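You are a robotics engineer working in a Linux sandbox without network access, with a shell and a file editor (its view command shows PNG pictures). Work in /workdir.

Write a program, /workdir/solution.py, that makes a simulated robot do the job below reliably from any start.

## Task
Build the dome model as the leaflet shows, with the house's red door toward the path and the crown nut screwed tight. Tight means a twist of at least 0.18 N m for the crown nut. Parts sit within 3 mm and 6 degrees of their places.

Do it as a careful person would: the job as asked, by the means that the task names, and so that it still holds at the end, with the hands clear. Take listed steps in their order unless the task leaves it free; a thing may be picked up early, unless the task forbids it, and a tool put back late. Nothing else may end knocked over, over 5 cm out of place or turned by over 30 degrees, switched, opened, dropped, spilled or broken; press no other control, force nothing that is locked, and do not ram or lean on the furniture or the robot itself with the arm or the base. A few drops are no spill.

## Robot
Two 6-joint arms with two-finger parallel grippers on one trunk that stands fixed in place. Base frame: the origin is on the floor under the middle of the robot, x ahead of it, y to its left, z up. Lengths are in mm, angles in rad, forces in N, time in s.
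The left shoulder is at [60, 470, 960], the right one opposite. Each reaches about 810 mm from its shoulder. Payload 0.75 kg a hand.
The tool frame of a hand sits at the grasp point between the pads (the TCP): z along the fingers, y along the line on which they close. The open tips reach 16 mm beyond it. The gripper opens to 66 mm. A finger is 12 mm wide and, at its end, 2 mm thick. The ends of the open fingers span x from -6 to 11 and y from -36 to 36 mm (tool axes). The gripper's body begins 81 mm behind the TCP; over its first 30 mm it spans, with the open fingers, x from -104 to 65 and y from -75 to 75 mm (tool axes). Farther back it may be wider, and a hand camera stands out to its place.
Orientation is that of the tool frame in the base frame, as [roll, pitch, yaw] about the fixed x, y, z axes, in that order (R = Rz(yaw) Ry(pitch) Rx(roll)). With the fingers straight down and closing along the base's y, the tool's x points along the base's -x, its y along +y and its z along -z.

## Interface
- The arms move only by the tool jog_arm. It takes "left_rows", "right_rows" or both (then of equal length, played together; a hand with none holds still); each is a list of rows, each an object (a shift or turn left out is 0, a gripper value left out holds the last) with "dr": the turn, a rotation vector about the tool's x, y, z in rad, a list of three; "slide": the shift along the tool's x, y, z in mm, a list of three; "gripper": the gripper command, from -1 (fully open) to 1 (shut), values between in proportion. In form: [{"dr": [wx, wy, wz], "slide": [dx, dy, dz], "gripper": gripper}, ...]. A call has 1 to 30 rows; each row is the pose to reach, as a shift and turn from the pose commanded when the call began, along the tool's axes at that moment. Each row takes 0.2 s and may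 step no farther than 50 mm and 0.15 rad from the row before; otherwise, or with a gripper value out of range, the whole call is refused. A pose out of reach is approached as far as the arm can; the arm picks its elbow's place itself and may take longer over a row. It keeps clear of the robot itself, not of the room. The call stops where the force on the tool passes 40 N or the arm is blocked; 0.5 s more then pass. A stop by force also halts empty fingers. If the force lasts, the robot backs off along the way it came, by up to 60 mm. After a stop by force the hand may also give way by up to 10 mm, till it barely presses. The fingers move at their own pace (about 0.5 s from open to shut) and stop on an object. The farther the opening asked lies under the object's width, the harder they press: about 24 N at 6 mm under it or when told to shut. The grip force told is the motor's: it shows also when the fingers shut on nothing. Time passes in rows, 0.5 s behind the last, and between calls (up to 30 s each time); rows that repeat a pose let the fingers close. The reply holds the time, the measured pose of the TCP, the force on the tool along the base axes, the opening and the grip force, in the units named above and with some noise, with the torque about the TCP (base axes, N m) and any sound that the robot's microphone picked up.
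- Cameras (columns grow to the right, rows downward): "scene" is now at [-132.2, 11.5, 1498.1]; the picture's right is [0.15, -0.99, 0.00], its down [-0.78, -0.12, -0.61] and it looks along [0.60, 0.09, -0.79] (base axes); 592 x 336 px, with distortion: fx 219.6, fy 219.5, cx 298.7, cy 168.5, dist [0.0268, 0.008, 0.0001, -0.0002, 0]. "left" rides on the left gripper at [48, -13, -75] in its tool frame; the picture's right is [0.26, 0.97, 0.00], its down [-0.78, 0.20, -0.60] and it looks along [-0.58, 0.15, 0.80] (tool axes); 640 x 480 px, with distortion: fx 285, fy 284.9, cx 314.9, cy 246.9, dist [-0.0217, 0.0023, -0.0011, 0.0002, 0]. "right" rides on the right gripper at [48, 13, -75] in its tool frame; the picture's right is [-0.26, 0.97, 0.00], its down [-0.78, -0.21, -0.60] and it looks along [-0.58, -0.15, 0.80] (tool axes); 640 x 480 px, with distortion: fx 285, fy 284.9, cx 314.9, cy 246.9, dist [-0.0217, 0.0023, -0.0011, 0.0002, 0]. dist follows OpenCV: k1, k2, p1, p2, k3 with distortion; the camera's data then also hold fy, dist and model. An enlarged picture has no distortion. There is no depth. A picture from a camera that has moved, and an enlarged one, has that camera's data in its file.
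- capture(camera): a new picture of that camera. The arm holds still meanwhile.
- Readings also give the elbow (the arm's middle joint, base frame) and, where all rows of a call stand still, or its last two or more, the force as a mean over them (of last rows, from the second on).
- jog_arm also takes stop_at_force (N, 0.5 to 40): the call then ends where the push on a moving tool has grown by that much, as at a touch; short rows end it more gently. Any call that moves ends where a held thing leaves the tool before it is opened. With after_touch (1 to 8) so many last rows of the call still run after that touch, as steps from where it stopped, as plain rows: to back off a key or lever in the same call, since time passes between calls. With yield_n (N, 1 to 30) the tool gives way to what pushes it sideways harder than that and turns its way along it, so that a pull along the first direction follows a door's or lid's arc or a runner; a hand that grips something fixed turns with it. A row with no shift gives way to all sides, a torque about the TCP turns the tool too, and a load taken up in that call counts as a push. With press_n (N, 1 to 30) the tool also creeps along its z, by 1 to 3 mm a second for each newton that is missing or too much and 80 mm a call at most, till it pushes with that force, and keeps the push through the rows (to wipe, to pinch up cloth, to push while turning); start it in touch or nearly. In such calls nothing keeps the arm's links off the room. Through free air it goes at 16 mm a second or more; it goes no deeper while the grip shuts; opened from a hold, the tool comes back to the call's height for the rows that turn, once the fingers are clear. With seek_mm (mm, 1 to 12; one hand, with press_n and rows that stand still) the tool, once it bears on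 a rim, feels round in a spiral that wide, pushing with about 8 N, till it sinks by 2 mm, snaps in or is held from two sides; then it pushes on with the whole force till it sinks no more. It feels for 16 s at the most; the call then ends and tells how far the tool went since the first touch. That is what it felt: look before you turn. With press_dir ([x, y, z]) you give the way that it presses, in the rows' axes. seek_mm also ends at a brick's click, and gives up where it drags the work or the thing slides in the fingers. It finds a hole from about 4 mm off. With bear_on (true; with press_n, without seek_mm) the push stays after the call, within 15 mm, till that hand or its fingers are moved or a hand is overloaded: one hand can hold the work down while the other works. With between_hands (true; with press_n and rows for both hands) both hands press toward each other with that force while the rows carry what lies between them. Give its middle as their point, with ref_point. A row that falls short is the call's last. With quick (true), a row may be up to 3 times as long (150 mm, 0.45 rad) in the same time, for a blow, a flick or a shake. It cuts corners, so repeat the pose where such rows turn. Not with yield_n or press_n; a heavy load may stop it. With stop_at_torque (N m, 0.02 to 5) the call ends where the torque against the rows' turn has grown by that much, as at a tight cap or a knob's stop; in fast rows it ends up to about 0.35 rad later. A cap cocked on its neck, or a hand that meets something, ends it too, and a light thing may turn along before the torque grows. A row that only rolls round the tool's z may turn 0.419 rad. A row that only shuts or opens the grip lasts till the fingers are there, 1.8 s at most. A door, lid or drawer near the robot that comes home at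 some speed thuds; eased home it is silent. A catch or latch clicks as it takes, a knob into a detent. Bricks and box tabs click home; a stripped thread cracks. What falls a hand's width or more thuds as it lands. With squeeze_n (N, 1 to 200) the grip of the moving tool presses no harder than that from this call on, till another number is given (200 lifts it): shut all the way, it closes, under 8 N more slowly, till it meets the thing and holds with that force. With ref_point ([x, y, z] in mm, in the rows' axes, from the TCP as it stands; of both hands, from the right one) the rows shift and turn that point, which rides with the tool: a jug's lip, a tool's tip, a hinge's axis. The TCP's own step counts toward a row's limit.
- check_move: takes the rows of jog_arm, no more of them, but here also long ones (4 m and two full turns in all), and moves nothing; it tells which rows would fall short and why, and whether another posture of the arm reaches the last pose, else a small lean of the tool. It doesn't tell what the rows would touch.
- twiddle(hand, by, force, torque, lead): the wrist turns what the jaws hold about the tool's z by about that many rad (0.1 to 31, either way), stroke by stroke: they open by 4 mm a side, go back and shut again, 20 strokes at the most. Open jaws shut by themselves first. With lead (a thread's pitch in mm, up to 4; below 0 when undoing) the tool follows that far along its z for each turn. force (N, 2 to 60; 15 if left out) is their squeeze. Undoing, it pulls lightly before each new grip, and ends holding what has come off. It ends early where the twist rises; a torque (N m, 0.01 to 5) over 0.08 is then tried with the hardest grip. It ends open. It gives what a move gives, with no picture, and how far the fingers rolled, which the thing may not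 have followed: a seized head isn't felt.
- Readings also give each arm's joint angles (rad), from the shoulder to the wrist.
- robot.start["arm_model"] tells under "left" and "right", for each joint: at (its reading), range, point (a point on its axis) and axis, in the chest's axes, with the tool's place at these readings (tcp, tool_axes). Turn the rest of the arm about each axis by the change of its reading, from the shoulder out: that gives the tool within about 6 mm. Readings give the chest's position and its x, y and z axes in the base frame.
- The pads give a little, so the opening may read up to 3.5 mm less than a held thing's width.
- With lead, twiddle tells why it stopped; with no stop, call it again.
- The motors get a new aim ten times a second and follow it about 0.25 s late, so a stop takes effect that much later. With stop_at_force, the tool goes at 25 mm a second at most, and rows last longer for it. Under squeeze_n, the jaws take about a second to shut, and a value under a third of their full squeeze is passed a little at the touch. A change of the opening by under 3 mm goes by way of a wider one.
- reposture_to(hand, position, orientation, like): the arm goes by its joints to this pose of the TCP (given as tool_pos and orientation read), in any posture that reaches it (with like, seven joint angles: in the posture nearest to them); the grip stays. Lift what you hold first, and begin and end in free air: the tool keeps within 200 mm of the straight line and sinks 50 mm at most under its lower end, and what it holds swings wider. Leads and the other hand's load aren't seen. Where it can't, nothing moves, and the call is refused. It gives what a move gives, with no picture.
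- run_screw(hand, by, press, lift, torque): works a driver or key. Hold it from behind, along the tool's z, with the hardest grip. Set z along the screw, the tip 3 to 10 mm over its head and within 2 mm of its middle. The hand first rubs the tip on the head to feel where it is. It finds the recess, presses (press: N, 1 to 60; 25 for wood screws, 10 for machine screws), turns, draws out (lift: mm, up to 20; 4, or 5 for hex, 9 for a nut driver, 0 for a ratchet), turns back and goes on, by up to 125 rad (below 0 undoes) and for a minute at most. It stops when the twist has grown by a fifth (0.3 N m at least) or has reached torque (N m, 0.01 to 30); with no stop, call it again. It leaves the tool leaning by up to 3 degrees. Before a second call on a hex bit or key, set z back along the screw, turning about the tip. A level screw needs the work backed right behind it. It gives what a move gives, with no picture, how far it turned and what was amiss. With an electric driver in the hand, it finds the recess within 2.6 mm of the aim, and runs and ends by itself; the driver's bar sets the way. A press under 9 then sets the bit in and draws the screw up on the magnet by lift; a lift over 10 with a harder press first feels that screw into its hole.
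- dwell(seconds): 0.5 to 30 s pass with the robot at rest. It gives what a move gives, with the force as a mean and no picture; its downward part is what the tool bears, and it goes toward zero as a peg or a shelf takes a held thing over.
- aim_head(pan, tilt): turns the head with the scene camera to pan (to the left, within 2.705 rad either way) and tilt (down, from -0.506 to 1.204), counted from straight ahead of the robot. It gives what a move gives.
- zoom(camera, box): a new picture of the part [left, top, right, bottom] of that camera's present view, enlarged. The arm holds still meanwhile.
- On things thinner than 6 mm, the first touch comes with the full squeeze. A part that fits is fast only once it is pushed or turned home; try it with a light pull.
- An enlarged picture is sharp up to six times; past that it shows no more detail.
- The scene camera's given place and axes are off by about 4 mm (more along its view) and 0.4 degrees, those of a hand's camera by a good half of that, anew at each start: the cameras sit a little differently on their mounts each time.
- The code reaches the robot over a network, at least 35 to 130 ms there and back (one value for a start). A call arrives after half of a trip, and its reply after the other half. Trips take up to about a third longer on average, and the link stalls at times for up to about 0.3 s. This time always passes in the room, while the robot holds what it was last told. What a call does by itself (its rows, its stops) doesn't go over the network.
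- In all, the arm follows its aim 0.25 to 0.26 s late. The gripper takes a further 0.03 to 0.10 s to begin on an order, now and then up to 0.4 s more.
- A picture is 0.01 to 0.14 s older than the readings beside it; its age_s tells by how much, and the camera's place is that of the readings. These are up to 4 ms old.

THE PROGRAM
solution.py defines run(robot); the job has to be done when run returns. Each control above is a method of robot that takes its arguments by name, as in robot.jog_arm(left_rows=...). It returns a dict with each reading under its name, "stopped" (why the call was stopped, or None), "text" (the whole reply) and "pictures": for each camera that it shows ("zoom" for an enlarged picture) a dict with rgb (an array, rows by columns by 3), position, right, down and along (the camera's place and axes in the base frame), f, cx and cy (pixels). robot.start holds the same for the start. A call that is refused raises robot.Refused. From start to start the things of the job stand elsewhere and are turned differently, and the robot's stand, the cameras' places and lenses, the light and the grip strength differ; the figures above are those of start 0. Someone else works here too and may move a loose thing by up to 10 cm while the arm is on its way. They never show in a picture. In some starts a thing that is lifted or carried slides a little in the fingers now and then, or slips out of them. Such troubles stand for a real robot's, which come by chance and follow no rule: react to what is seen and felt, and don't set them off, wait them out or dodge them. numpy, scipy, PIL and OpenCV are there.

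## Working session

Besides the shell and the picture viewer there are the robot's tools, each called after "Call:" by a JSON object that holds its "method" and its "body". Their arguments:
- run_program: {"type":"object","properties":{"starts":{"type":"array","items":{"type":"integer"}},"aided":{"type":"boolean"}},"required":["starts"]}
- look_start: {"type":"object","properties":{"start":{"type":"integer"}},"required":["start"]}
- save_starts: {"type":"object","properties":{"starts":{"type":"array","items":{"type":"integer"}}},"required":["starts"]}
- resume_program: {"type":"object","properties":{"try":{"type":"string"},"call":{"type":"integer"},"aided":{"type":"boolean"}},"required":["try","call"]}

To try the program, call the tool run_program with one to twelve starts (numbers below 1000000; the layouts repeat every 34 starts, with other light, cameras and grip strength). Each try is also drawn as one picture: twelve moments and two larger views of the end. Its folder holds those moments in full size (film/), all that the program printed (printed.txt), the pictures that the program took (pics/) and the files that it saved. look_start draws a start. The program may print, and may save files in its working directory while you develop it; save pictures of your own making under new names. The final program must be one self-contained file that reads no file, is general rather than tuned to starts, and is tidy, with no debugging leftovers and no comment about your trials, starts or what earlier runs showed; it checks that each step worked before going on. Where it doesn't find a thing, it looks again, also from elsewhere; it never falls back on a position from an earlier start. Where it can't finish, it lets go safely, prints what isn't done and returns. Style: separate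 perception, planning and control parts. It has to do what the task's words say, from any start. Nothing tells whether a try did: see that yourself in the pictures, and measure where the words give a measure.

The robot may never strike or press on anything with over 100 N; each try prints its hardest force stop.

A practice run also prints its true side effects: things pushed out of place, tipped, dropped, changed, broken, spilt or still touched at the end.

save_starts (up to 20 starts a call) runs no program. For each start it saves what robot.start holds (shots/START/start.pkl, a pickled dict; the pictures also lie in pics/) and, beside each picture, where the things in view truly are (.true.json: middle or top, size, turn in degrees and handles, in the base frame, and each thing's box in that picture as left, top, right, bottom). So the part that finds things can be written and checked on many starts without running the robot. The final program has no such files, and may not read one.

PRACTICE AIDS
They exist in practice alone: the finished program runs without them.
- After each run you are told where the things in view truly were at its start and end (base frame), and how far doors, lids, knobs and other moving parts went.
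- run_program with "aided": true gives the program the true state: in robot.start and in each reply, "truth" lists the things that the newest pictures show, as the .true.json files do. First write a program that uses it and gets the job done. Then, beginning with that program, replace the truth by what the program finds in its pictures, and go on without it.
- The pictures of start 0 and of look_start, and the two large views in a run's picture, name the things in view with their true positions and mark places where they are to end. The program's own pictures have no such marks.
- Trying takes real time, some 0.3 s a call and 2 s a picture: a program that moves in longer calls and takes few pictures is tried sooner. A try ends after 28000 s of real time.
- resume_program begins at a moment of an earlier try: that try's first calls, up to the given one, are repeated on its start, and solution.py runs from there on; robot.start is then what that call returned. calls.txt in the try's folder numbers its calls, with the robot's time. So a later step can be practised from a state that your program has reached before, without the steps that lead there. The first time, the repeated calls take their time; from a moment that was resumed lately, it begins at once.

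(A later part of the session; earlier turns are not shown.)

```bash
cd /workdir; cat src/d_arm.py src/e_view.py
```

```text
# =============================================================================
# Geometry: the arm
# =============================================================================

SIDES = ("left", "right")
OTHER = {"left": "right", "right": "left"}
SHOULDER = {"left": np.array([60.0, 470.0, 960.0]), "right": np.array([60.0, -470.0, 960.0])}
CAMERA_AT = {"left": (47.7, -12.6, -75.05), "right": (47.7, 12.6, -75.05)}
UPPER_ARM, FOREARM, HAND = np.array([59.55, 0.0, 300.0]), 300.0, 199.7

# The joints are kept in this box: inside their ranges, clear of a straight elbow or wrist.
JOINT_LOW = np.array([-2.0, -1.6, 0.5, -2.9, 0.17, -2.95])
JOINT_HIGH = np.array([2.0, 1.17, 2.8, 2.9, 2.1, 2.95])


def arm_frames(side, q):
    """The axes of the joints, a point on each, and the pose of the tool."""
    shoulder = SHOULDER[side]
    turned = rot_z(q[0])
    upper = turned @ rot_y(q[1])
    fore = upper @ rot_y(q[2])
    rolled = fore @ rot_z(q[3])
    hand = rolled @ rot_y(q[4]) @ rot_z(q[5])
    elbow = shoulder + upper @ UPPER_ARM
    wrist = elbow + fore[:, 2] * FOREARM
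    axes = np.array([UP, turned[:, 1], turned[:, 1], fore[:, 2], rolled[:, 1], hand[:, 2]])
    return axes, np.array([shoulder, shoulder, elbow, wrist, wrist, wrist]), pose(wrist + hand[:, 2] * HAND, hand)


def tool_pose(side, q):
    return arm_frames(side, q)[2]


def link_poses(side, q):
    """Poses of the upper arm and the forearm, with z along them."""
    axes, points, _ = arm_frames(side, q)
    return [pose(a, np.c_[np.cross(axes[1], unit(b - a)), axes[1], unit(b - a)])
            for a, b in ((points[1], points[2]), (points[2], points[3]))]


def solve_joints(side, T):
    """Joint angles for one tool pose or a stack of them; the elbow is straight where it is too far."""
    R = T[..., :3, :3]
    x, y, z = np.moveaxis(T[..., :3, 3] - R[..., 2] * HAND - SHOULDER[side], -1, 0)
    length, slant = norm(UPPER_ARM), np.arctan2(UPPER_ARM[0], UPPER_ARM[2])
    bend = np.arccos(np.clip((x * x + y * y + z * z - length ** 2 - FOREARM ** 2) / (2 * length * FOREARM), -1, 1))
    turn = np.arctan2(y, x)
    rise = np.arctan2(np.hypot(x, y), z) - np.arctan2(FOREARM * np.sin(bend), length + FOREARM * np.cos(bend))
    c, s, cp, sp = np.cos(turn), np.sin(turn), np.cos(rise + bend), np.sin(rise + bend)
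    fore = np.stack([c * cp, s * cp, -sp, -s, c, 0 * c, c * sp, s * sp, cp], -1).reshape(R.shape)
    M = fore @ R
    return np.stack([turn, rise - slant, bend + slant, np.arctan2(M[..., 1, 2], M[..., 0, 2]),
                     np.arccos(np.clip(M[..., 2, 2], -1, 1)), np.arctan2(M[..., 2, 1], -M[..., 2, 0])], -1)


def joint_room(q):
    """How far the joints are from the nearest side of their box; below zero if outside."""
    return np.minimum(q - JOINT_LOW, JOINT_HIGH - q).min(-1)


def arm_jacobian(side, q):
    """Twist of the tool, in its own frame, for each joint."""
    axes, points, T = arm_frames(side, q)
    return np.c_[np.cross(axes, T[:3, 3] - points) @ T[:3, :3], axes @ T[:3, :3]].T


def arm_load(side, q):
    """Torque of the arm's weight about each joint, in N m."""
    axes, points, T = arm_frames(side, q)
    masses = ((0.8, 0.35 * points[1] + 0.65 * points[2], 2), (0.7, (points[2] + points[3]) / 2, 3),
              (0.75, apply(T, (-15, 0, -105)), 6))
    load = np.zeros(6)
    for mass, centre, joints in masses:
        lever = centre - points[:joints]
        load[:joints] += 9.81e-3 * mass * (axes[:joints, 1] * lever[:, 0] - axes[:joints, 0] * lever[:, 1])
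    return load

# =============================================================================
# Perception: pictures, drawing shapes into them and finding their edges
# =============================================================================

NEAR = 12.0
HUE_AXES = np.array([[1, -0.8], [0, 1.6], [-1, -0.8]], np.float32)


def hue_of(colours):
    """Two numbers that stay the same in light and shade."""
    return np.log(np.maximum(colours, 0) + 12) @ HUE_AXES


def light_of(colours):
    return np.log(np.maximum(colours.mean(-1), 0) + 25)


class Picture:
    """A picture without distortion, with the camera's pose as the robot tells it."""

    def __init__(self, data):
        rgb = np.ascontiguousarray(data["rgb"], np.uint8)
        self.f, self.centre = float(data["f"]), np.array([data["cx"], data["cy"]], float)
        self.size = np.array(rgb.shape[1::-1])
        if "dist" in data:
            given = np.array([[self.f, 0, data["cx"]], [0, data.get("fy", self.f), data["cy"]], [0, 0, 1.0]])
            ideal = given.copy()
            ideal[1, 1] = self.f
            maps = cv2.initUndistortRectifyMap(given, np.array(data["dist"], float), None, ideal,
                                               tuple(self.size), cv2.CV_32FC1)
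            rgb = cv2.remap(rgb, *maps, cv2.INTER_CUBIC, borderMode=cv2.BORDER_REPLICATE)
        self.rgb = rgb
        self.smooth = cv2.GaussianBlur(rgb.astype(np.float32), (0, 0), 0.7)
        u, _, vt = np.linalg.svd(np.array([data["right"], data["down"], data["along"]], float).T)
        self.told = pose(data["position"], u @ vt)
        self.gain = np.ones(3, np.float32)

    def balance(self):
        """Takes out the colour cast, by what is grey in the picture."""
        colours = self.smooth[::3, ::3].reshape(-1, 3)
        colours = colours[(colours.min(1) > 55) & (colours.max(1) < 240)]
        for reach in (0.4, 0.2, 0.1):
            grey = colours[np.linalg.norm(hue_of(colours * self.gain), axis=1) < reach]
            if len(grey) > 100:
                self.gain = np.median(grey.mean(1, keepdims=True) / grey, axis=0)
        return self

    def project(self, points):
        """Pixels of points that are given in the camera's frame."""
        return self.f * points[..., :2] / np.maximum(points[..., 2:], 1e-3) + self.centre

    def rays(self, pixels):
        xy = (np.asarray(pixels, float) - self.centre) / self.f
        return np.concatenate([xy, np.ones(xy.shape[:-1] + (1,))], -1)

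    def colours(self, pixels):
        """White-balanced colours at a two-dimensional array of pixels."""
        pixels = pixels.astype(np.float32)
        return cv2.remap(self.smooth, pixels[..., 0], pixels[..., 1], cv2.INTER_LINEAR,
                         borderMode=cv2.BORDER_REPLICATE) * self.gain

    def inside(self, pixels, margin=0):
        return np.all((pixels >= margin) & (pixels <= self.size - 1 - margin), axis=-1)


def clip_near(corners):
    """The part of a polygon that lies before the camera."""
    kept = []
    for a, b in zip(corners, np.roll(corners, -1, 0)):
        if a[2] >= NEAR:
            kept.append(a)
        if (a[2] >= NEAR) != (b[2] >= NEAR):
            kept.append(a + (b - a) * (NEAR - a[2]) / (b[2] - a[2]))
    return np.array(kept)


class Drawing:
    """What a picture should show: nearness (1 / depth), item, material and light of each pixel."""

    def __init__(self, picture, camera, items):
        self.picture = picture
        w, h = picture.size
        self.nearness = np.zeros((h, w), np.float32)
        self.face = np.zeros((h, w), np.int32)
        self.u = ((np.arange(w) - picture.centre[0]) / picture.f).astype(np.float32)
        self.v = ((np.arange(h) - picture.centre[1]) / picture.f).astype(np.float32)[:, None]
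        item, material, rise = [[-1]], [[0]], [[1.0]]
        first = 1
        for i, (mesh, T) in enumerate(items):
            self.draw(mesh, inv(camera) @ T, first)
            first += len(mesh.faces)
            item.append(np.full(len(mesh.faces), i))
            material.append(mesh.materials)
            rise.append(mesh.normals @ T[2, :3])
        self.item, self.material, self.rise = map(np.concatenate, (item, material, rise))
        self.light = np.log(BRIGHTNESS[self.material] * (0.58 + np.where(self.rise > 0, 0.42, 0.15) * self.rise) + 25)

    def draw(self, mesh, T, first):
        picture = self.picture
        points = apply(T, mesh.points)
        if points[:, 2].max() < NEAR:
            return
        pixels = picture.project(points)
        normals = mesh.normals @ T[:3, :3].T
        offsets = (normals * apply(T, mesh.centres)).sum(1)
        behind = points[:, 2] < NEAR
        clipped = behind.any()
        w, h = picture.size
        for i in np.flatnonzero(offsets < -1e-3):
            face = mesh.faces[i]
            corners = pixels[face]
            if clipped and behind[face].any():
                if behind[face].all():
                    continue
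                corners = picture.project(clip_near(points[face]))
            (x0, y0), (x1, y1) = corners.min(0), corners.max(0)
            x0, y0, x1, y1 = max(int(x0), 0), max(int(y0), 0), min(int(x1) + 2, w), min(int(y1) + 2, h)
            if x0 >= x1 or y0 >= y1:
                continue
            mask = np.zeros((y1 - y0, x1 - x0), np.uint8)
            cv2.fillConvexPoly(mask, np.round((corners - (x0, y0)) * 8).astype(np.int32), 1, cv2.LINE_8, 3)
            a, b, c = (normals[i] / offsets[i]).astype(np.float32)
            nearness = np.minimum(a * self.u[x0:x1] + (b * self.v[y0:y1] + c),
                                  np.float32(1 / max(points[face, 2].min(), NEAR)))
            window = self.nearness[y0:y1, x0:x1]
            shown = mask.view(bool) & (nearness > window)
            window[shown] = nearness[shown]
            self.face[y0:y1, x0:x1][shown] = first + i

    def index(self, pixels):
        pixels = np.clip(np.round(pixels).astype(int), 0, self.picture.size - 1)
        return pixels[..., 1], pixels[..., 0]


class Edges:
    """Points on the edges of one mesh that a picture should show, with the colours on both sides.

    An edge is plain where two materials meet, so that it shows in any light.
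    """

    def __init__(self, drawing, mesh, T, spacing=5.0, most=400):
        picture = self.picture = drawing.picture
        points = apply(T, mesh.points)
        front = ((mesh.normals @ T[:3, :3].T) * apply(T, mesh.centres)).sum(1) < 0
        f, g = front[mesh.edge_faces.T]
        ends = mesh.edges[((f != g) | (mesh.sharp & f)) & (points[mesh.edges, 2].min(1) > NEAR)]
        a, b = picture.project(points[ends[:, 0]]), picture.project(points[ends[:, 1]])
        length = np.minimum(np.linalg.norm(b - a, axis=1), 1500) + 1e-6
        along = np.concatenate([[0], np.cumsum(length)])
        at = np.arange(spacing / 2, along[-1], spacing)
        which = np.searchsorted(along, at) - 1
        share = ((at - along[which]) / length[which])[:, None]
        where = points[ends[which, 0]] * (1 - share) + points[ends[which, 1]] * share
        normal = unit(b - a)[which][:, ::-1] * (1, -1)
        pixel = picture.project(where)
        left, right = (drawing.index(pixel + side * normal) for side in (-2.0, 2.0))
        nearest = np.maximum(drawing.nearness[left], drawing.nearness[right])
        farthest = np.minimum(drawing.nearness[left], drawing.nearness[right])
        depth = where[:, 2]
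        slack = 1.0 + 3.0 * depth / picture.f
        faces = np.c_[drawing.face[left], drawing.face[right]]
        keep = (picture.inside(pixel, 3) & (faces[:, 0] != faces[:, 1])
                & (nearest * (depth - 3 * slack) < 1) & (farthest * (depth - slack) < 1))
        for side in (-6.0, -2.0, 2.0, 6.0):
            beside = drawing.index(pixel + side * normal)
            material = drawing.material[drawing.face[beside]]
            keep &= material != MATERIALS.index("robot")
            if MATERIALS.index("finger") not in mesh.materials:
                keep &= (material != MATERIALS.index("finger")) | (drawing.nearness[beside] * (depth - 1) < 1)
        materials, light = drawing.material[faces], np.diff(drawing.light[faces])[:, 0]
        coloured = np.linalg.norm(np.diff(HUES[materials], axis=1)[:, 0], axis=1) > 0.27
        keep = np.flatnonzero(keep & (coloured | (np.abs(light) > 0.12)))
        if len(keep) > most:
            keep = keep[np.linspace(0, len(keep) - 1, most).astype(int)]
        self.ends, self.share = ends[which[keep]], share[keep]
        self.points, self.pixel, self.normal = apply(inv(T), where[keep]), pixel[keep], normal[keep]
        self.hues, self.light, self.coloured = HUES[materials[keep]], light[keep], coloured[keep]
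        self.plain = self.coloured | ((np.ptp(materials[keep], axis=1) > 0) & (np.abs(self.light) > 0.4))

    def __len__(self):
        return len(self.pixel)

    def strength(self, before, after, chosen=slice(None)):
        """How well a step between two colours matches the expected one, from 0 to 1."""
        hues, light = self.hues[chosen, :, None], self.light[chosen, None]
        change = hues[:, 1] - hues[:, 0]
        size = np.linalg.norm(change, axis=2) + 1e-6
        seen = hue_of(before) - hues[:, 0], hue_of(after) - hues[:, 1]
        by_hue = 1.0
        for side, sign in ((0, 1), (1, -1)):
            along = (seen[side] * change).sum(2) / size
            across = (seen[side] ** 2).sum(2) - along ** 2
            leeway = 0.2 + 0.25 * np.linalg.norm(hues[:, side], axis=2)
            by_hue = by_hue * np.clip(2.1 - 3.5 * sign * along / size, 0, 1) / (1 + (across / leeway ** 2) ** 2)
        by_hue = by_hue * np.clip(3 * (1 + ((seen[1] - seen[0]) * change).sum(2) / size ** 2) - 0.5, 0, 1)
        step = np.maximum((light_of(after) - light_of(before)) * np.sign(light), 0)
        by_light = np.tanh(step / (0.4 * np.abs(light) + 0.08)) / (1 + (((seen[1] - seen[0]) ** 2).sum(2) / 0.06) ** 2)
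        return np.where(self.coloured[chosen, None], by_hue, by_light)

    def search(self, reach):
        """Looks across each edge; gives the places of its three best matches and their strengths."""
        offsets = np.arange(-reach - 2, reach + 3)
        colours = self.picture.colours(self.pixel[:, None] + offsets[:, None] * self.normal[:, None])
        steps = colours[:, 2:] - colours[:, :-2]
        towards = unit((self.hues[:, 1] - self.hues[:, 0]) @ np.linalg.pinv(HUE_AXES))
        slope = np.where(self.coloured[:, None], np.einsum("nkc,nc->nk", steps, towards) + 0.5 * np.abs(steps.mean(2)),
                         steps.mean(2) * np.sign(self.light)[:, None])
        strength = self.strength(colours[:, :-4], colours[:, 4:])
        low, mid, high = slope[:, :-2], slope[:, 1:-1], slope[:, 2:]
        strength = strength * ((mid >= low) & (mid > high) & (mid > 0))
        place = offsets[2:-2] + 0.5 * (high - low) / np.maximum(2 * mid - low - high, 1e-6)
        best = np.argsort(-strength, axis=1)[:, :3]
        return np.clip(np.take_along_axis(place, best, 1), -99, 99), np.take_along_axis(strength, best, 1)

    def jacobian(self, T):
        """Offsets along the normals with the mesh at T, and their change with a twist of the mesh."""
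        points = apply(T, self.points)
        offset = ((self.picture.project(points) - self.pixel) * self.normal).sum(1)
        z = points[:, 2:]
        pull = np.c_[self.normal, -(self.normal * points[:, :2] / z).sum(1)] * self.picture.f / z
        pull = pull @ T[:3, :3]
        return offset, np.c_[pull, np.cross(self.points, pull)]


def settle(offset, places, strengths, sigma):
    """Soft choice among the matches of each edge point: (gap to its match, weight)."""
    gaps = places - offset[:, None]
    weights = strengths ** 2 * np.exp(-0.5 * (gaps / sigma) ** 2)
    total = weights.sum(1)
    return (weights * gaps).sum(1) / (total + 1e-9), total / (total + 0.15)
```

```bash
cd /workdir; cat src/f_belief.py
```

```text
# =============================================================================
# Perception: what is known about the arms, the cameras and the things
# =============================================================================

def spread(shift, turn):
    """Standard deviations of a twist; each argument is one number or three, the turn in degrees."""
    return np.concatenate([np.broadcast_to(shift, 3), np.broadcast_to(turn, 3) * DEG])


class Frame:
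    """A pose that is known in a parent frame, up to a small twist."""

    def __init__(self, parent, local, index):
        self.parent, self.local, self.index = parent, local, index

    @property
    def pose(self):
        return self.local if self.parent is None else self.parent.pose @ self.local

    def jacobian(self, size):
        """The twist of this frame, in its own axes, for each unknown."""
        J = np.zeros((6, size)) if self.parent is None else adjoint(inv(self.local)) @ self.parent.jacobian(size)
        J[:, self.index] += np.eye(6)
        return J

    def state(self):
        return self.local

    def restore(self, state, step):
        self.local = state @ from_twist(step[self.index])


class Thing(Frame):
    """A frame with a shape."""

    def __init__(self, parent, local, index, shape):
        super().__init__(parent, local, index)
        self.shape, self.mesh = shape, shape.mesh

    @property
    def middle(self):
        return apply(self.pose, self.shape.centre)


class ArmFrame:
    """Where a tool truly is: its joints differ from their readings by an offset, a sag and some play."""

    OFFSET = np.full(6, 0.022)
    SAG = np.array([0, 0.003, 0.004, 0.01, 0.015, 0.01])
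    PLAY = np.array([1.3, 1.3, 1.6, 2.5, 2.5, 2.5]) * 1e-3

    def __init__(self, side, index):
        self.side, self.index = side, index
        self.errors = np.zeros((3, 6))
        self.read = self.load = None
        self.width = 66.0

    def error(self, load):
        return self.errors[0] + self.errors[1] * load + self.errors[2]

    @property
    def joints(self):
        return self.read + self.error(self.load)

    @property
    def pose(self):
        return tool_pose(self.side, self.joints)

    def reading_for(self, joints):
        """What the motors read when the joints truly stand so."""
        return joints - self.error(arm_load(self.side, joints))

    def jacobian(self, size):
        J, A = np.zeros((6, size)), arm_jacobian(self.side, self.joints)
        J[:, self.index] = np.hstack([A, A * self.load, A])
        return J

    def state(self):
        return self.errors

    def restore(self, state, step):
        self.errors = state + step[self.index].reshape(3, 6)


class Belief:
    """A Kalman filter over all frames."""

    def __init__(self, start, lenses):
        self.frames, self.things, self.base = [], [], None
        self.P = np.zeros((0, 0))
        self.arms, self.cameras, self.mounts, self.biases = {}, {}, {}, {}
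        for side in SIDES:
            arm = self.arms[side] = ArmFrame(side, self.grow(np.r_[ArmFrame.OFFSET, ArmFrame.SAG, ArmFrame.PLAY]))
            self.frames.append(arm)
            T, told = read_pose(start, side), lenses[side].told
            self.mounts[side] = pose(CAMERA_AT[side], (inv(T) @ told)[:3, :3])
            self.biases[side] = told[:3, 3] - apply(T, CAMERA_AT[side])
            self.cameras[side] = self.add(arm, self.mounts[side], spread(3.0, 0.25))
        self.mounts["scene"] = lenses["scene"].told
        self.cameras["scene"] = self.add(None, self.mounts["scene"], spread((4, 4, 6), 0.45))
        self.table = self.add(None, np.eye(4), np.zeros(6))
        self.take_readings(start)

    def grow(self, sigmas):
        size = len(self.P)
        self.P = np.pad(self.P, (0, len(sigmas)))
        index = np.arange(size, len(self.P))
        self.P[index, index] = np.square(sigmas)
        return index

    def add(self, parent, local, sigmas, shape=None):
        index = self.grow(sigmas)
        frame = Frame(parent, local, index) if shape is None else Thing(parent, local, index, shape)
        self.frames.append(frame)
        if shape is not None:
            self.things.append(frame)
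        return frame

    def put(self, frame, parent, local, sigmas):
        """Forgets what was known of a frame and gives it a new pose."""
        frame.parent, frame.local = parent, local
        self.P[frame.index] = self.P[:, frame.index] = 0
        self.loosen(frame, sigmas)

    def loosen(self, frame, sigmas, at=None):
        """Lets a frame have moved by so much, along the axes of a pose in it."""
        A = np.eye(6) if at is None else adjoint(at)
        self.P[np.ix_(frame.index, frame.index)] += (A * np.square(sigmas)) @ A.T

    def attach(self, frame, parent):
        """Hands a frame over to another parent, where it is."""
        F = np.eye(len(self.P))
        F[frame.index] = self.relative(frame, parent)
        frame.parent, frame.local = parent, inv(parent.pose) @ frame.pose
        self.P = F @ self.P @ F.T

    def held(self, arm):
        return [thing for thing in self.things if thing.parent is arm]

    def relative(self, frame, other):
        """The twist of a frame against another, in its own axes, for each unknown."""
        size = len(self.P)
        return frame.jacobian(size) - adjoint(inv(frame.pose) @ other.pose) @ other.jacobian(size)

    def covariance(self, frame, other, point=(0, 0, 0)):
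        """Covariance, along the base axes, of a point of a frame against another frame."""
        J = frame.pose[:3, :3] @ np.c_[np.eye(3), -skew(point)] @ self.relative(frame, other)
        return J @ self.P @ J.T

    def doubt(self, frame, other, point=(0, 0, 0)):
        """Its standard deviation in the worst direction."""
        return float(np.sqrt(max(np.linalg.eigvalsh(self.covariance(frame, other, point))[-1], 0)))

    def take_readings(self, reply):
        """Follows the arms to their new readings; the farther they went, the less is known of their play."""
        for side, arm in self.arms.items():
            read = solve_joints(side, read_pose(reply, side))
            if arm.read is not None:
                moved = np.abs(read - arm.read).max()
                kept, play = np.exp(-moved / 0.8 - 0.03 * min(moved / 0.01, 1)), arm.index[12:]
                arm.errors = arm.errors * [[1], [1], [kept]]
                self.P[play] *= kept
                self.P[:, play] *= kept
                self.P[play, play] += (1 - kept ** 2) * ArmFrame.PLAY ** 2
            arm.read, arm.load, arm.width = read, arm_load(side, read), float(reply[side + "_width"])

    def take_camera(self, name, picture):
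        """Gives the pose of a picture in its camera's frame; an arm may have crept since its reading."""
        told = self.mounts[name]
        if name in self.arms:
            arm = self.arms[name]
            T = tool_pose(name, arm.read)
            told = T @ told
            arm.read = solve_joints(name, shifted(T, picture.told[:3, 3] - told[:3, 3] - self.biases[name]))
        return pose(R=told[:3, :3].T @ picture.told[:3, :3])

    def snapshot(self):
        return [frame.state() for frame in self.frames]

    def restore(self, snapshot, step=None):
        step = np.zeros(len(self.P)) if step is None else step
        for frame, state in zip(self.frames, snapshot):
            frame.restore(state, step)

    def robot_items(self):
        """The meshes of both arms with their poses; a camera's own housing comes under its name."""
        items = []
        for side, arm in self.arms.items():
            T = arm.pose
            items += [(FINGERS[sign], T @ pose((0, sign * arm.width / 2, 0)), None) for sign in (1, -1)]
            items += [(HAND_MESH, T, None), (CAMERA_MESH[side], T, side)]
            items += [(LINK_MESH, link, None) for link in link_poses(side, arm.joints)]
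        return items

    def items(self, camera_name):
        """All that a camera may see."""
        return ([(thing.mesh, thing.pose) for thing in self.things]
                + [(mesh, T) for mesh, T, owner in self.robot_items() if owner != camera_name])


def read_pose(reply, side):
    return pose(reply[side + "_tool_pos"], Rotation.from_euler("xyz", reply[side + "_orientation"]).as_matrix())


# =============================================================================
# Perception: fitting the belief to a picture
# =============================================================================

class Finger:
    """A finger as something to be fitted."""

    def __init__(self, arm, sign):
        self.arm, self.mesh, self.local = arm, FINGERS[sign], pose((0, sign * arm.width / 2, 0))

    @property
    def pose(self):
        return self.arm.pose @ self.local

    def jacobian(self, size):
        return adjoint(inv(self.local)) @ self.arm.jacobian(size)


class Match:
    """The edges of one thing in one picture, and how they move with the unknowns."""

    def __init__(self, fit, drawing, thing):
        self.thing = thing
        self.T = inv(fit.camera_pose) @ thing.pose
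        self.edges = Edges(drawing, thing.mesh, self.T)
        self.link = fit.belief.relative(thing, fit.camera)
        self.quality = 0.0
        if len(self.edges):
            self.J = self.edges.jacobian(self.T)[1]
            self.middle = self.edges.points.mean(0)

    def __len__(self):
        return len(self.edges)

    def plain_count(self):
        return int(self.edges.plain.sum())

    def pixel_doubt(self, P):
        """Standard deviation of the edges' offsets in the picture."""
        variance = np.einsum("ni,ij,nj->n", self.J, self.link @ P @ self.link.T, self.J)
        return float(np.sqrt(max(np.percentile(variance, 85), 0)))

    def shift_link(self):
        """The shift of the thing's middle in the picture, for each unknown."""
        x, y, z = apply(self.T, self.middle)
        lens = self.edges.picture.f / z * np.array([[1, 0, -x / z], [0, 1, -y / z]])
        return lens @ self.T[:3, :3] @ np.c_[np.eye(3), -skew(self.middle)] @ self.link

    def best_shift(self, mean, covariance):
        """Slides the edges over the picture; gives the best shift, its step and how well it matched."""
        edges = self.edges
        reach = np.minimum(3.5 * np.sqrt(np.diag(covariance)) + 2, 160)
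        step = max(1.5, reach.max() / 22)
        shifts = np.stack(np.meshgrid(*[np.arange(-r, r + step, step) for r in reach]), -1).reshape(-1, 2)
        penalty = np.einsum("ni,ij,nj->n", shifts, np.linalg.inv(covariance + np.eye(2)), shifts)
        shifts, penalty = shifts[penalty < 13] + mean, penalty[penalty < 13]
        chosen = np.flatnonzero(edges.plain) if self.plain_count() >= 15 else np.arange(len(edges))
        chosen = chosen[::1 + len(chosen) // 110]
        at, gap = edges.pixel[chosen, None] + shifts, edges.normal[chosen, None] * (0.7 * step + 1.5)
        score = edges.strength(edges.picture.colours(at - gap), edges.picture.colours(at + gap), chosen).mean(0)
        best = np.argmax(score - 0.008 * penalty)
        return shifts[best], step, score[best]

    def information(self, step, sigma):
        """What the edges say about the unknowns after a step; errors that all edges share limit it."""
        gap, weight = settle(self.J @ (self.link @ step), self.places, self.strengths, sigma)
        plain = self.edges.plain
        self.quality = float(weight[plain].mean() if plain.sum() >= 10 else weight.mean())
        weight = weight * np.where(plain, 1, 0.5) / max(sigma, 1.0) ** 2
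        H, b = self.J.T @ (self.J * weight[:, None]), self.J.T @ (weight * gap)
        seen = apply(self.T, self.middle)
        ray, distance = self.T[:3, :3].T @ unit(seen), norm(seen)
        shared = np.diag(spread(np.hypot(0.08, 0.2 * distance / self.edges.picture.f), 0.12) ** 2)
        shared[:3, :3] += np.outer(ray, ray) * (distance * (0.001 + 0.25 / (self.edges.pixel.std(0).max() + 1))) ** 2
        A = adjoint(pose(self.middle))
        damp = np.linalg.inv(np.eye(6) + H @ A @ shared @ A.T)
        return self.link.T @ damp @ H @ self.link, self.link.T @ damp @ b


class Fit:
    """Corrects the belief by one picture. quality tells for each thing in view how well it matched."""

    GOOD = 0.45

    def __init__(self, belief, name, picture):
        self.belief, self.name, self.picture = belief, name, picture
        self.camera, self.turn = belief.cameras[name], belief.take_camera(name, picture)
        self.quality, self.counts = {}, {}

    @property
    def camera_pose(self):
        return self.camera.pose @ self.turn

    def matches(self, things):
        drawing = Drawing(self.picture, self.camera_pose, self.belief.items(self.name))
        found = [Match(self, drawing, thing) for thing in things if self.in_view(thing)]
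        return sorted([match for match in found if len(match) >= 14], key=lambda match: -match.plain_count())

    def in_view(self, thing):
        points = apply(inv(self.camera_pose) @ thing.pose, thing.mesh.points)
        pixels = self.picture.project(points[points[:, 2] > NEAR])
        return len(pixels) > 0 and np.all(pixels.max(0) > 0) and np.all(pixels.min(0) < self.picture.size)

    def slide(self, matches):
        """A first, coarse step; gives it with the covariance that is left."""
        step, P = np.zeros(len(self.belief.P)), self.belief.P
        for match in matches:
            link = match.shift_link()
            covariance = link @ P @ link.T
            if np.trace(covariance) > 5:
                shift, grain, score = match.best_shift(link @ step, covariance)
                if score > 0.25:
                    gain = P @ link.T @ np.linalg.inv(covariance + np.eye(2) * (0.5 * grain + 0.7) ** 2)
                    step, P = step + gain @ (shift - link @ step), P - gain @ link @ P
        return step, P

    def refine(self, matches, step, P):
        """Pulls the edges onto their matches; gives the whole step and the covariance that is left."""
        prior, more = self.belief.P, np.zeros(len(step))
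        for match in matches:
            match.reach = int(np.clip(3 * match.pixel_doubt(P) + 2, 4, 24))
            match.places, match.strengths = match.edges.search(match.reach)
        for share in (1, 0.8, 0.6, 0.45, 0.3, 0.15, 0, 0):
            H, b = np.zeros_like(prior), np.zeros(len(step))
            for match in matches:
                more_H, more_b = match.information(more, 0.9 * (match.reach / 1.6) ** share)
                H, b = H + more_H, b + more_b
            P = np.linalg.solve(np.eye(len(H)) + prior @ H, prior)
            more = P @ (b + H @ (step + more)) - step
        return step + more, (P + P.T) / 2, max(np.abs(m.J @ (m.link @ more)).max() for m in matches)

    def run(self, things, rounds=4):
        belief, before = self.belief, self.belief.snapshot()
        matches = self.matches(things)
        step, P = self.slide(matches)
        stale = step.any()
        for _ in range(rounds):
            if stale:
                belief.restore(before, step)
                matches = self.matches(things)
            if not matches:
                break
            step, P, moved = self.refine(matches, step, P)
            if moved < 3:
                break
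            stale = True
        self.quality.update({match.thing: match.quality for match in matches})
        self.counts.update({match.thing: match.plain_count() for match in matches})
        good = [match.thing for match in matches if match.quality > self.GOOD]
        if good and len(good) == len(matches):
            belief.restore(before, step)
            belief.P = P
            return self
        belief.restore(before)
        return self.run(good, rounds) if good else self

    def saw(self, thing, least=25):
        return self.quality.get(thing, 0) > self.GOOD and self.counts[thing] >= least

    def missed(self, thing, least=25):
        """The thing should have shown, and did not."""
        return self.counts.get(thing, 0) >= least and self.quality[thing] <= self.GOOD
```

```bash
cd /workdir; cat src/h_space.py src/i_views.py
```

```text
# =============================================================================
# Planning: free space and paths
# =============================================================================

class Solids:
    """Convex solids, each given by its corners."""

    def __init__(self, corner_sets):
        hulls = [np.unique(ConvexHull(corners).equations.round(5), axis=0) for corners in corner_sets]
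        self.planes, self.firsts = np.concatenate(hulls), np.cumsum([0] + [len(h) for h in hulls[:-1]])
        self.corners = np.concatenate(corner_sets)
        self.middle, self.half = (self.corners.max(0) + self.corners.min(0)) / 2, np.ptp(self.corners, axis=0) / 2

    def gap(self, points, most):
        """Distance to the nearest of the points, up to most; below zero if one is inside."""
        near = np.abs(points - self.middle) < self.half + most
        points = points[near[:, 0] & near[:, 1] & near[:, 2]]
        if not len(points):
            return most
        heights = self.planes[:, :3] @ points.T + self.planes[:, 3:]
        return min(most, np.maximum.reduceat(heights, self.firsts).min())


def box_corners(low, high):
    return np.array(list(itertools.product(*zip(low, high))), float)


FINGER_SOLIDS = Solids([FINGERS[1].points[:24], FINGERS[1].points[20:]])
BODY_SOLIDS = {side: Solids([box_corners(*box) for box in HAND_BOXES + (camera_box(side),)]) for side in SIDES}
FINGER_CLOUD = surface_points(FINGERS[1], 7.0)
BODY_CLOUD = {side: surface_points(boxes_mesh(HAND_BOXES + (camera_box(side),)), 14.0) for side in SIDES}
LINK_CLOUD = surface_points(LINK_MESH, 22.0)
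BODY_MARGIN, LINK_RADIUS = 4.0, 50.0


def hand_gap(side, points, width, most):
    """Clearance of a hand to points in its tool's frame."""
    folded = points.copy()
    folded[:, 1] = np.abs(folded[:, 1]) - width / 2
    return min(FINGER_SOLIDS.gap(folded, most), BODY_SOLIDS[side].gap(points, most + BODY_MARGIN) - BODY_MARGIN)


def both_fingers(points, width):
    points = points + (0, width / 2, 0)
    return np.concatenate([points, points * (1, -1, 1)])


def hand_cloud(side, width):
    return np.concatenate([both_fingers(FINGER_CLOUD, width), BODY_CLOUD[side]])


def arm_cloud(side, q, width):
    clouds = [apply(T, LINK_CLOUD) for T in link_poses(side, q)]
    return np.concatenate(clouds + [apply(tool_pose(side, q), hand_cloud(side, width))])


def segment_gaps(points, a, b):
    """Distances of points to a straight line between a and b."""
    share = np.clip((points - a) @ (b - a) / ((b - a) @ (b - a)), 0, 1)
    return np.linalg.norm(points - a - share[:, None] * (b - a), axis=1)


class Space:
    """All that one arm has to keep clear of. The other arm counts at each of the postures given for it."""

    MOST = 60.0

    def __init__(self, belief, side, postures=(), skip=()):
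        self.side, other = side, belief.arms[OTHER[side]]
        self.table, self.base = belief.table.pose[2, 3], belief.base.pose[:3, 3]
        things = [thing for thing in belief.things if thing not in skip and thing.parent not in belief.arms.values()]
        clouds = [apply(thing.pose, thing.shape.cloud) for thing in things]
        for q in postures:
            clouds.append(arm_cloud(other.side, q, other.width))
            T = tool_pose(other.side, q)
            clouds += [apply(T @ thing.local, thing.shape.cloud) for thing in belief.held(other) if thing not in skip]
        points = np.concatenate(clouds)
        self.points = points[points[:, 2] > self.table + 1]
        self.sparse = thinned(self.points, 20.0)
        self.tree = cKDTree(self.points)

    def floor(self, points):
        """Height of what is not modelled: the table, the robot's own deck and the things behind the model."""
        x, y = points[:, 0], points[:, 1]
        return np.maximum.reduce([
            np.full(len(x), self.table),
            np.minimum(850, 850 + 4 * (190 - x)),
            np.minimum(1010, 1010 + 4 * (100 - np.hypot(x - 60, np.abs(y) - 470))),
            np.minimum(self.table + 280, self.table + 4 * (x - self.base[0] - 215))])

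    def height(self, points):
        return float((points[:, 2] - self.floor(points)).min())

    def hand_gap(self, T, width, most=MOST):
        local = (self.points - T[:3, 3]) @ T[:3, :3]
        return min(hand_gap(self.side, local, width, most),
                   self.height(apply(T, both_fingers(FINGER_SOLIDS.corners, width))),
                   self.height(apply(T, BODY_SOLIDS[self.side].corners)) - BODY_MARGIN)

    def load_gap(self, points, most=MOST):
        return min(most, self.height(points), self.tree.query(points, distance_upper_bound=most)[0].min() - 4)

    def arm_gap(self, q, width, load=None, most=MOST):
        """Clearance of a whole arm; load is a cloud of points in its tool's frame."""
        _, points, T = arm_frames(self.side, q)
        elbow, wrist = points[2], points[3]
        links = min(segment_gaps(self.sparse, elbow, wrist).min(), self.height(np.array([elbow, wrist])))
        gap = min(links - LINK_RADIUS, self.hand_gap(T, width, most))
        if load is not None:
            load = apply(T, load)
            own = min(segment_gaps(load, elbow, wrist).min(), segment_gaps(load, points[1], elbow).min())
            gap = min(gap, own - LINK_RADIUS, self.load_gap(load, most))
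        return gap


class PathFinder:
    """Finds a path in joint space. Near its ends it may come as close to things as the ends are."""

    SCALE = np.array([550.0, 550.0, 450.0, 170.0, 220.0, 130.0])

    def __init__(self, space, start, goal, width, load=None):
        self.space, self.ends, self.width, self.load = space, (start, goal), width, load
        self.end_gaps = [space.arm_gap(q, width, load) for q in self.ends]
        self.random, self.margin = np.random.default_rng(1), 0.0

    def distance(self, a, b):
        return np.linalg.norm((a - b) * self.SCALE, axis=-1)

    def slack(self, q):
        needed = min([self.margin] + [gap - 3 + 0.12 * self.distance(q, end)
                                      for end, gap in zip(self.ends, self.end_gaps)])
        return self.space.arm_gap(q, self.width, self.load, max(needed, 0) + 30) - needed

    def free_share(self, a, b):
        """How much of the straight way from a to b is free."""
        length, gone, free = self.distance(a, b) + 1e-6, 0.0, 0.0
        while True:
            slack = self.slack(a + (b - a) * gone / length)
            if slack < 0:
                return free / length
            if gone >= length:
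                return 1.0
            free, gone = gone, min(length, gone + 8 + 0.7 * slack)

    def is_free(self, path):
        return all(self.free_share(a, b) == 1 for a, b in zip(path, path[1:]))

    def raised(self, q, height):
        """The same posture with the upper arm swung up by about so much."""
        reach = norm(tool_pose(self.space.side, q)[:2, 3] - SHOULDER[self.space.side][:2])
        return np.clip(q - np.eye(6)[1] * height / max(reach, 250), JOINT_LOW, JOINT_HIGH)

    def over_the_top(self):
        start, goal = self.ends
        for up, down in sorted(itertools.product((0, 60, 130, 220), repeat=2), key=sum):
            path = [start, self.raised(start, up), self.raised(goal, down), goal]
            if self.is_free(path):
                return path
        return None

    def by_trees(self, tries):
        """Grows a tree from each end till they meet."""
        trees = [([end], [-1]) for end in self.ends]
        low = np.maximum(np.minimum(*self.ends) - (0.5, 0.8, 0.6, 1, 0.8, 1), JOINT_LOW)
        high = np.minimum(np.maximum(*self.ends) + (0.5, 0.1, 0.6, 1, 0.8, 1), JOINT_HIGH)
        for turn in range(tries):
            aim = self.random.uniform(low, high)
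            for nodes, parents in (trees[turn % 2], trees[1 - turn % 2]):
                nearest = int(np.argmin(self.distance(np.array(nodes), aim)))
                share = self.free_share(nodes[nearest], aim)
                if share == 0:
                    break
                aim = nodes[nearest] + (aim - nodes[nearest]) * share
                nodes.append(aim)
                parents.append(nearest)
            else:
                if share == 1:
                    return self.branch(*trees[0])[::-1] + self.branch(*trees[1])[1:]
        return None

    @staticmethod
    def branch(nodes, parents):
        chain = [len(nodes) - 1]
        while chain[-1]:
            chain.append(parents[chain[-1]])
        return [nodes[i] for i in chain]

    def shortened(self, path):
        for _ in range(40 if len(path) > 2 else 0):
            i, j = np.sort(self.random.choice(len(path) - 1, 2, replace=False))
            a, b = (path[k] + (path[k + 1] - path[k]) * self.random.random() for k in (i, j))
            if self.free_share(a, b) == 1:
                path = path[:i + 1] + [a, b] + path[j + 1:]
        return path

    def find(self):
        for self.margin in (45.0, 28.0):
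            path = self.over_the_top()
            if path:
                return path
        for self.margin in (35.0, 20.0):
            path = self.by_trees(250)
            if path:
                return self.shortened(path)
        return None
# =============================================================================
# Planning: where to look from
# =============================================================================

def rest_joints(side):
    """A posture beside the table, out of the scene camera's way."""
    sign = 1 if side == "left" else -1
    return solve_joints(side, pose((300, sign * 560, 1090), rot_z(sign * 0.35) @ np.diag([-1.0, 1.0, -1.0])))


def unhidden(space, eyes, targets):
    """For each eye, the share of the targets that nothing hides."""
    rays = eyes[:, None] - targets
    steps = np.concatenate([np.arange(9, 60, 4), np.arange(60, 300, 9)])[:, None]
    points = targets[:, None] + unit(rays)[:, :, None] * np.minimum(steps, np.linalg.norm(rays, axis=2)[..., None, None])
    gaps = space.tree.query(points, distance_upper_bound=14)[0]
    return (gaps > np.clip(steps[:, 0] / 7, 2.6, 13)).all(2).mean(1)


def viewpoints(belief, space, sight, targets, preference, elevations=(20, 33, 46, 60)):
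    """Postures from which a hand's camera sees some points, the best first.

    The arm keeps clear of space, the view of sight. preference gives the cost of each direction from the points toward the camera.
    """
    middle, side = targets.mean(0), space.side
    turns, rises, distances = np.array(list(itertools.product(np.arange(0, 360, 15) * DEG, np.array(elevations) * DEG,
                                                               (180, 240, 320)))).T
    outward = np.c_[np.cos(turns) * np.cos(rises), np.sin(turns) * np.cos(rises), np.sin(rises)]
    eyes = middle + outward * distances[:, None]
    right = unit(np.cross(UP, outward))
    cameras = np.tile(np.eye(4), (len(eyes), 1, 1))
    cameras[:, :3] = np.stack([right, np.cross(-outward, right), -outward, eyes], -1)
    aims = np.array([pose(R=rot_z(roll) @ rot(X_AXIS * -0.25)) for roll in np.arange(0, 360, 45) * DEG])
    tools = cameras[:, None] @ aims @ inv(belief.cameras[side].local)
    costs = posture_cost(side, [tools])
    reached = np.isfinite(costs).any(1)
    shares = np.zeros(len(eyes))
    shares[reached] = unhidden(sight, eyes[reached], targets)
    costs += (distances / 350 + preference(outward) + np.where(shares > 0, 2.5 * (1 - shares), np.inf))[:, None]
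    joints = solve_joints(side, tools)
    costs += 0.06 * np.abs(joints - belief.arms[side].joints).sum(-1)
    for i in np.argsort(costs, axis=None)[:min(np.isfinite(costs).sum(), 400)]:
        q = joints.reshape(-1, 6)[i]
        if space.arm_gap(q, OPEN, most=42) > 40:
            yield q
```

```bash
cd /workdir; cat src/i_grasps.py
```

```text
# =============================================================================
# Planning: grasps, and routes from a thing's pose to its place
# =============================================================================

OPEN = 66.0
X_AXIS, Y_AXIS = np.eye(3)[:2]
BACK, LIFT = 65.0, 42.0


def pinches(shape):
    """Where a shape can be pinched: (point, closing axis, width, how ill that suits setting it in)."""
    if shape is HOUSE:
        return [((0, 0, z), axis, width, cost + z / 100)
                for z in (17, 24) for axis, width, cost in ((Y_AXIS, 34, 0), (X_AXIS, 46, 0.1))]
    if shape is ROOF:
        return [((0, 0, 16), X_AXIS, 50, 0), ((0, 0, 13), Y_AXIS, 40, 1.2)]
    if shape is TREE:
        return [((0, 0, 41), X_AXIS, 26, 0), ((0, 0, 16), X_AXIS, 8, 1.0)]
    if shape is MAST:
        return [((0, 0, z), heading(a), width, cost) for a in np.arange(0, 60, 15) * DEG
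                for z, width, cost in ((55, 13.8, 0), (85, 13.8, 0.3), (129, 54, 1.2))]
    if shape is HOOP:
        return [((108.35, 0, z), X_AXIS, 7.3, (z - 9) / 10) for z in (9, 11)]
    if shape is NUT:
        return [((0, 0, z), X_AXIS, 25.8, (z - 12.5) / 6) for z in (12.5, 14.5)] + [((0, 0, 3), X_AXIS, 38, 5)]
    faces = [(rib_point(RIB_RADIUS, a), Y_AXIS, 6) for a in np.arange(12, 80, 8) * DEG]
    edges = [(rib_point(RIB_RADIUS, a), rot_y(-a)[0:3, 0], 14) for a in np.array([14, 44, 58, 72]) * DEG]
    return [(point, axis, width, -point[0] / 45 + point[2] / 200 + (width > 6) * 0.6)
            for point, axis, width in faces + edges]


def backed(T, distance):
    """Tool poses drawn back along their fingers."""
    return T @ pose((0, 0, -distance))


def lifted(T, height):
    return pose((0, 0, height)) @ T


def doorstep(T):
    """Where a hand stops to look on its way to a grasp."""
    return lifted(backed(T, BACK), 25)


def opening(width):
    """How far the fingers open on their way to a thing."""
    return min(OPEN, width + 20)


def loosened(width):
    """How far they open to let go of it."""
    return min(OPEN, width + 10)


def symmetry_turns(shape):
    count = shape.symmetry or 24
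    return np.array([pose(R=rot_z(k * 2 * np.pi / count)) for k in range(count)])


class Grasps:
    """All ways to hold a shape: tool poses in its frame. Those of one kind differ by its symmetry alone."""

    def __init__(self, shape):
        found = []
        for point, axis, width, cost in pinches(shape):
            first = unit(np.cross(axis, np.cross(axis, UP)))
            for sign, angle in itertools.product((1, -1)[:1 + shape.symmetry % 2], np.arange(-180, 180, 10) * DEG):
                z = rot(axis * angle) @ first
                tool = pose(point, np.c_[np.cross(sign * axis, z), sign * axis, z]) @ pose(-PAD)
                if self.fits(shape, tool, width):
                    found.append((tool, width, cost))
        turns = symmetry_turns(shape)
        self.tools = np.array([turn @ tool for tool, _, _ in found for turn in turns])
        self.widths, self.costs = np.repeat([row[1:] for row in found], len(turns), axis=0).T
        self.copies = len(turns)

    @staticmethod
    def fits(shape, tool, width):
        """The hand touches the shape nowhere but at the pinch."""
        points = apply(inv(tool), shape.cloud)
        checks = [(0, width + 2, 0.6)] + [(back, loosened(width), 1.2) for back in (0, 12, 25, 45)]
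        return all(hand_gap(side, points + (0, 0, back), gap, 3) > least
                   for back, gap, least in checks for side in SIDES[:1 + (back == 0)])


grasps_of = functools.lru_cache(None)(Grasps)


def posture_cost(side, stacks, least=0.06):
    """How ill the arm stands at the worst of several stacks of tool poses; infinite if out of reach."""
    q = solve_joints(side, np.asarray(stacks))
    room = joint_room(q).min(0)
    jump = np.abs(q - q[0]).max((0, -1))
    straight = 1.5 * np.maximum(0.6 - q[0, ..., 4], 0) + 1.5 * np.maximum(0.85 - q[..., 2].min(0), 0)
    cost = np.maximum(1 - room / 0.3, 0) ** 2 + straight + 0.03 * np.abs(q[0, ..., 3:]).sum(-1)
    return np.where((room > least) & (jump < 0.9), cost, np.inf)


def clearance_cost(space, checks, ease=0.0):
    """Cost of the tightest of some (tool pose, opening, least clearance); infinite if one is too tight."""
    spare = 8.0
    for T, width, least in checks:
        spare = min(spare, space.hand_gap(T, width, least + max(spare, 0)) - least)
        if spare < -ease:
            return np.inf
    return 0.7 * (1 - spare / 8) ** 2


def pick_costs(space, tools, widths, more=0.0):
    """Costs of picking up with each tool pose, on top of some other costs."""
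    costs = posture_cost(space.side, [tools, doorstep(tools), lifted(tools, LIFT)]) + more
    for i in np.flatnonzero(np.isfinite(costs)):
        T, wide = tools[i], opening(widths[i])
        costs[i] += clearance_cost(space, [(T, wide, 1.5), (backed(T, 20), wide, 4), (backed(T, 40), wide, 5),
                                           (doorstep(T), wide, 14), (lifted(T, 20), widths[i], 3),
                                           (lifted(T, LIFT), widths[i], 5)])
    return costs


def place_costs(space, tools, widths, ease=0.0):
    """Costs of setting a thing down with each tool pose; ease lets the hand come closer to things."""
    costs = posture_cost(space.side, [tools, backed(tools, BACK), lifted(tools, LIFT + 15)], 0.1 - 0.03 * ease)
    for i in np.flatnonzero(np.isfinite(costs)):
        T, wide = tools[i], loosened(widths[i])
        costs[i] += clearance_cost(space, [(T, wide, 1.5), (backed(T, 20), wide, 4), (backed(T, 40), wide, 5),
                                           (backed(T, BACK), wide, 8), (lifted(T, 20), widths[i], 3),
                                           (lifted(T, LIFT), widths[i], 6)], ease)
    return costs


class Hold:
    """A hand on a thing: the tool's pose in the thing's frame."""

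    def __init__(self, side, tool, width):
        self.side, self.tool, self.width = side, tool, width


class Step:
    """The next step on a thing's way, with the cost of the whole way.

    Its kind is "pick" (with a hold), "hand over" (to a hold, at a pose), "set down" or "set in" (at a pose).
    """

    def __init__(self, cost, kind=None, hold=None, at=None):
        self.cost, self.kind, self.hold, self.at = cost, kind, hold, at


MEETING_TURNS = Rotation.random(700, random_state=0).as_matrix()
SET_DOWN_COST = {HOUSE: 1.2, ROOF: 1.2, NUT: 1.2, TREE: 2.2, MAST: 5.0}
SET_DOWN_SPOTS = ([(-55, y, TURF) for y in (-68, 68)] + [(x, y, 0) for x, side in ((-150, 115), (-110, 160), (-50, 195))
                                                         for y in (-side, side)])


class Router:
    """Plans how a thing gets to its place: which hand picks it up, and how it changes hands on the way."""

    HANDOVER = 1.2

    def __init__(self, belief, thing, goal):
        self.belief, self.thing, self.goal = belief, thing, goal
        self.grasps = grasps = grasps_of(thing.shape)
        self.spaces = {side: Space(belief, side, skip=[thing]) for side in SIDES}
        self.placing, self.retaking = {}, {}
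        for side in SIDES:
            costs = place_costs(self.spaces[side], goal @ grasps.tools, grasps.widths) + grasps.costs
            self.placing[side] = np.repeat(costs.reshape(-1, grasps.copies).min(1), grasps.copies)

    def hold(self, side, index):
        return Hold(side, self.grasps.tools[index], self.grasps.widths[index])

    def varied(self, costs, count, apart=0.3):
        """Indices of some cheap grasps that are unlike each other."""
        chosen, costs = [], costs.copy()
        while len(chosen) < count and np.isfinite(costs.min()):
            chosen.append(int(np.argmin(costs)))
            change = self.grasps.tools - self.grasps.tools[chosen[-1]]
            costs[np.linalg.norm(change[:, :3] * (1, 1, 1, 0.015), axis=(1, 2)) < 1.5 * apart] = np.inf
        return chosen

    def setting_in(self, hold):
        """The way straight to the cheapest of the equivalent goals."""
        goals = self.goal @ symmetry_turns(self.thing.shape)
        costs = place_costs(self.spaces[hold.side], goals @ hold.tool, np.full(len(goals), hold.width), ease=2.5)
        like = np.linalg.norm((self.grasps.tools - hold.tool)[:, :3] * (1, 1, 1, 0.03), axis=(1, 2)).argmin()
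        return Step(costs.min() + self.grasps.costs[like] - 0.4, "set in", at=goals[np.argmin(costs)])

    @staticmethod
    def sharing_cost(giver, taker):
        """Cost of two hands being on the thing together; infinite if they would touch."""
        spare = 12.0
        for taker_back, giver_back in ((0, 0), (15, 0), (0, 15), (35, 0), (0, 35), (BACK, 0), (0, BACK)):
            T = inv(backed(taker.tool, taker_back)) @ backed(giver.tool, giver_back)
            for width in (giver.width, loosened(giver.width)):
                points = apply(T, hand_cloud(giver.side, width))
                spare = min(spare, hand_gap(taker.side, points, opening(taker.width), spare + 5) - 5)
                if spare < 0:
                    return np.inf
        return 0.6 * (1 - spare / 12) ** 2

    def meeting(self, giver, taker):
        """The cheapest pose of the thing in the air that both hands reach, with its cost."""
        middle = (giver.tool[:3, 3] + taker.tool[:3, 3]) / 2
        table, base = self.spaces["left"].table, self.spaces["left"].base
        poses = np.tile(np.eye(4), (4, len(MEETING_TURNS), 1, 1))
        poses[..., :3, :3] = MEETING_TURNS
        x = np.clip(base[0] - 150, 320, 380)
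        places = np.array([(x, 0, table + 210), (x, 70, table + 230), (x, -70, table + 230), (x, 0, table + 290)])
        poses[..., :3, 3] = places[:, None] - MEETING_TURNS @ middle
        poses = poses.reshape(-1, 4, 4)
        costs = (poses[:, :3, :3] @ middle + poses[:, :3, 3] - table - 210)[:, 2] / 400
        for hold in (giver, taker):
            costs = costs + posture_cost(hold.side, [poses @ hold.tool, poses @ backed(hold.tool, BACK)])
        for i in np.argsort(costs)[:25]:
            if np.isfinite(costs[i]) and self.can_meet(poses[i], giver, taker):
                return 0.5 * costs[i], poses[i]
        return np.inf, None

    def can_meet(self, T, giver, taker):
        if self.spaces["left"].load_gap(apply(T, self.thing.shape.cloud[::5]), 30) < 25:
            return False
        joints = {hold.side: solve_joints(hold.side, T @ hold.tool) for hold in (giver, taker)}
        for side, q in joints.items():
            elbow, wrist = arm_frames(side, q)[1][2:4]
            other = arm_cloud(OTHER[side], joints[OTHER[side]], OPEN)
            if self.spaces[side].arm_gap(q, OPEN, most=35) < 30 or segment_gaps(other, elbow, wrist).min() < 80:
                return False
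        return True

    def one_handover(self, giver, limit):
        """The cheapest way with one handover, if it costs less than a limit."""
        side, best, tried = OTHER[giver.side], Step(limit), 0
        for i in self.varied(self.placing[side], 60, 0.2):
            cost = self.placing[side][i] + self.HANDOVER
            if cost >= best.cost or tried >= 12:
                break
            taker = self.hold(side, i)
            cost += self.sharing_cost(giver, taker)
            if cost < best.cost:
                more, T = self.meeting(giver, taker)
                tried += 1
                if cost + more < best.cost:
                    best = Step(cost + more, "hand over", taker, T)
        return best

    def two_handovers(self, giver, limit):
        """Likewise, where the thing comes back to the hand that has it."""
        best, tried = Step(limit), 0
        least = self.placing[giver.side].min() + 2 * self.HANDOVER
        weight = np.linalg.norm(self.grasps.tools[:, :3, 3] - self.thing.shape.centre, axis=1) / 300
        for i in self.varied(weight + self.grasps.costs / 10, 90, 0.5):
            if least >= best.cost or tried >= 8:
                break
            taker = self.hold(OTHER[giver.side], i)
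            cost = self.HANDOVER + self.sharing_cost(giver, taker)
            if cost + least - self.HANDOVER < best.cost:
                more, T = self.meeting(giver, taker)
                if T is not None:
                    rest = self.one_handover(taker, best.cost - cost - more)
                    tried += 1
                    if rest.kind:
                        best = Step(cost + more + rest.cost, "hand over", taker, T)
        return best

    def retaking_cost(self, T):
        """Cost of the way on for the thing where it stands at T."""
        turn = wrap(yaw_of(T), 2 * np.pi / (self.thing.shape.symmetry or 24))
        key = (*T[:3, 3].round(), round(turn, 2))
        if key not in self.retaking:
            tools = T @ self.grasps.tools
            self.retaking[key] = min(pick_costs(self.spaces[side], tools, self.grasps.widths, self.placing[side]).min()
                                     for side in SIDES)
        return self.retaking[key]

    def setting_down(self, giver, limit):
        """Likewise, where the thing is stood up on the way and picked up anew."""
        best, space, shape = Step(limit), self.spaces[giver.side], self.thing.shape
        first = SET_DOWN_COST.get(shape, np.inf)
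        least = first + min(costs.min() for costs in self.placing.values())
        for spot in SET_DOWN_SPOTS if least < limit else ():
            T = self.belief.base.pose @ pose(spot)
            if space.tree.query(apply(T, shape.cloud[::3] + 14 * UP))[0].min() < 13:
                continue
            poses = T @ np.array([pose(R=rot_z(turn)) for turn in np.arange(0, 360, 30) * DEG])
            costs = place_costs(space, poses @ giver.tool, np.full(len(poses), giver.width))
            for i in np.flatnonzero(costs + least < best.cost):
                cost = first + costs[i] + self.retaking_cost(poses[i])
                if cost < best.cost:
                    best = Step(cost, "set down", at=poses[i])
        return best

    def onward(self, hold):
        """The next step for a thing that is held; its kind is None if there is no way."""
        best = self.setting_in(hold)
        best = best if np.isfinite(best.cost) else Step(np.inf)
        for way in (self.one_handover, self.setting_down, self.two_handovers):
            step = way(hold, best.cost)
            best = step if step.kind else best
        return best

    def pick(self):
        """The first step for a thing that stands or lies about."""
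        tools = self.thing.pose @ self.grasps.tools
        picking = {side: pick_costs(self.spaces[side], tools, self.grasps.widths) for side in SIDES}
        best = Step(np.inf)
        for side in SIDES:
            costs = picking[side] + self.placing[side]
            if costs.min() < best.cost:
                best = Step(costs.min(), "pick", self.hold(side, np.argmin(costs)))
        for way, choices in ((self.setting_down, 3), (self.one_handover, 8), (self.two_handovers, 2)):
            for side in SIDES:
                costs = picking[side] + self.grasps.costs / 10
                for i in self.varied(costs, choices, 0.4):
                    rest = way(self.hold(side, i), best.cost - costs[i])
                    if rest.kind:
                        best = Step(costs[i] + rest.cost, "pick", self.hold(side, i))
        return best
```

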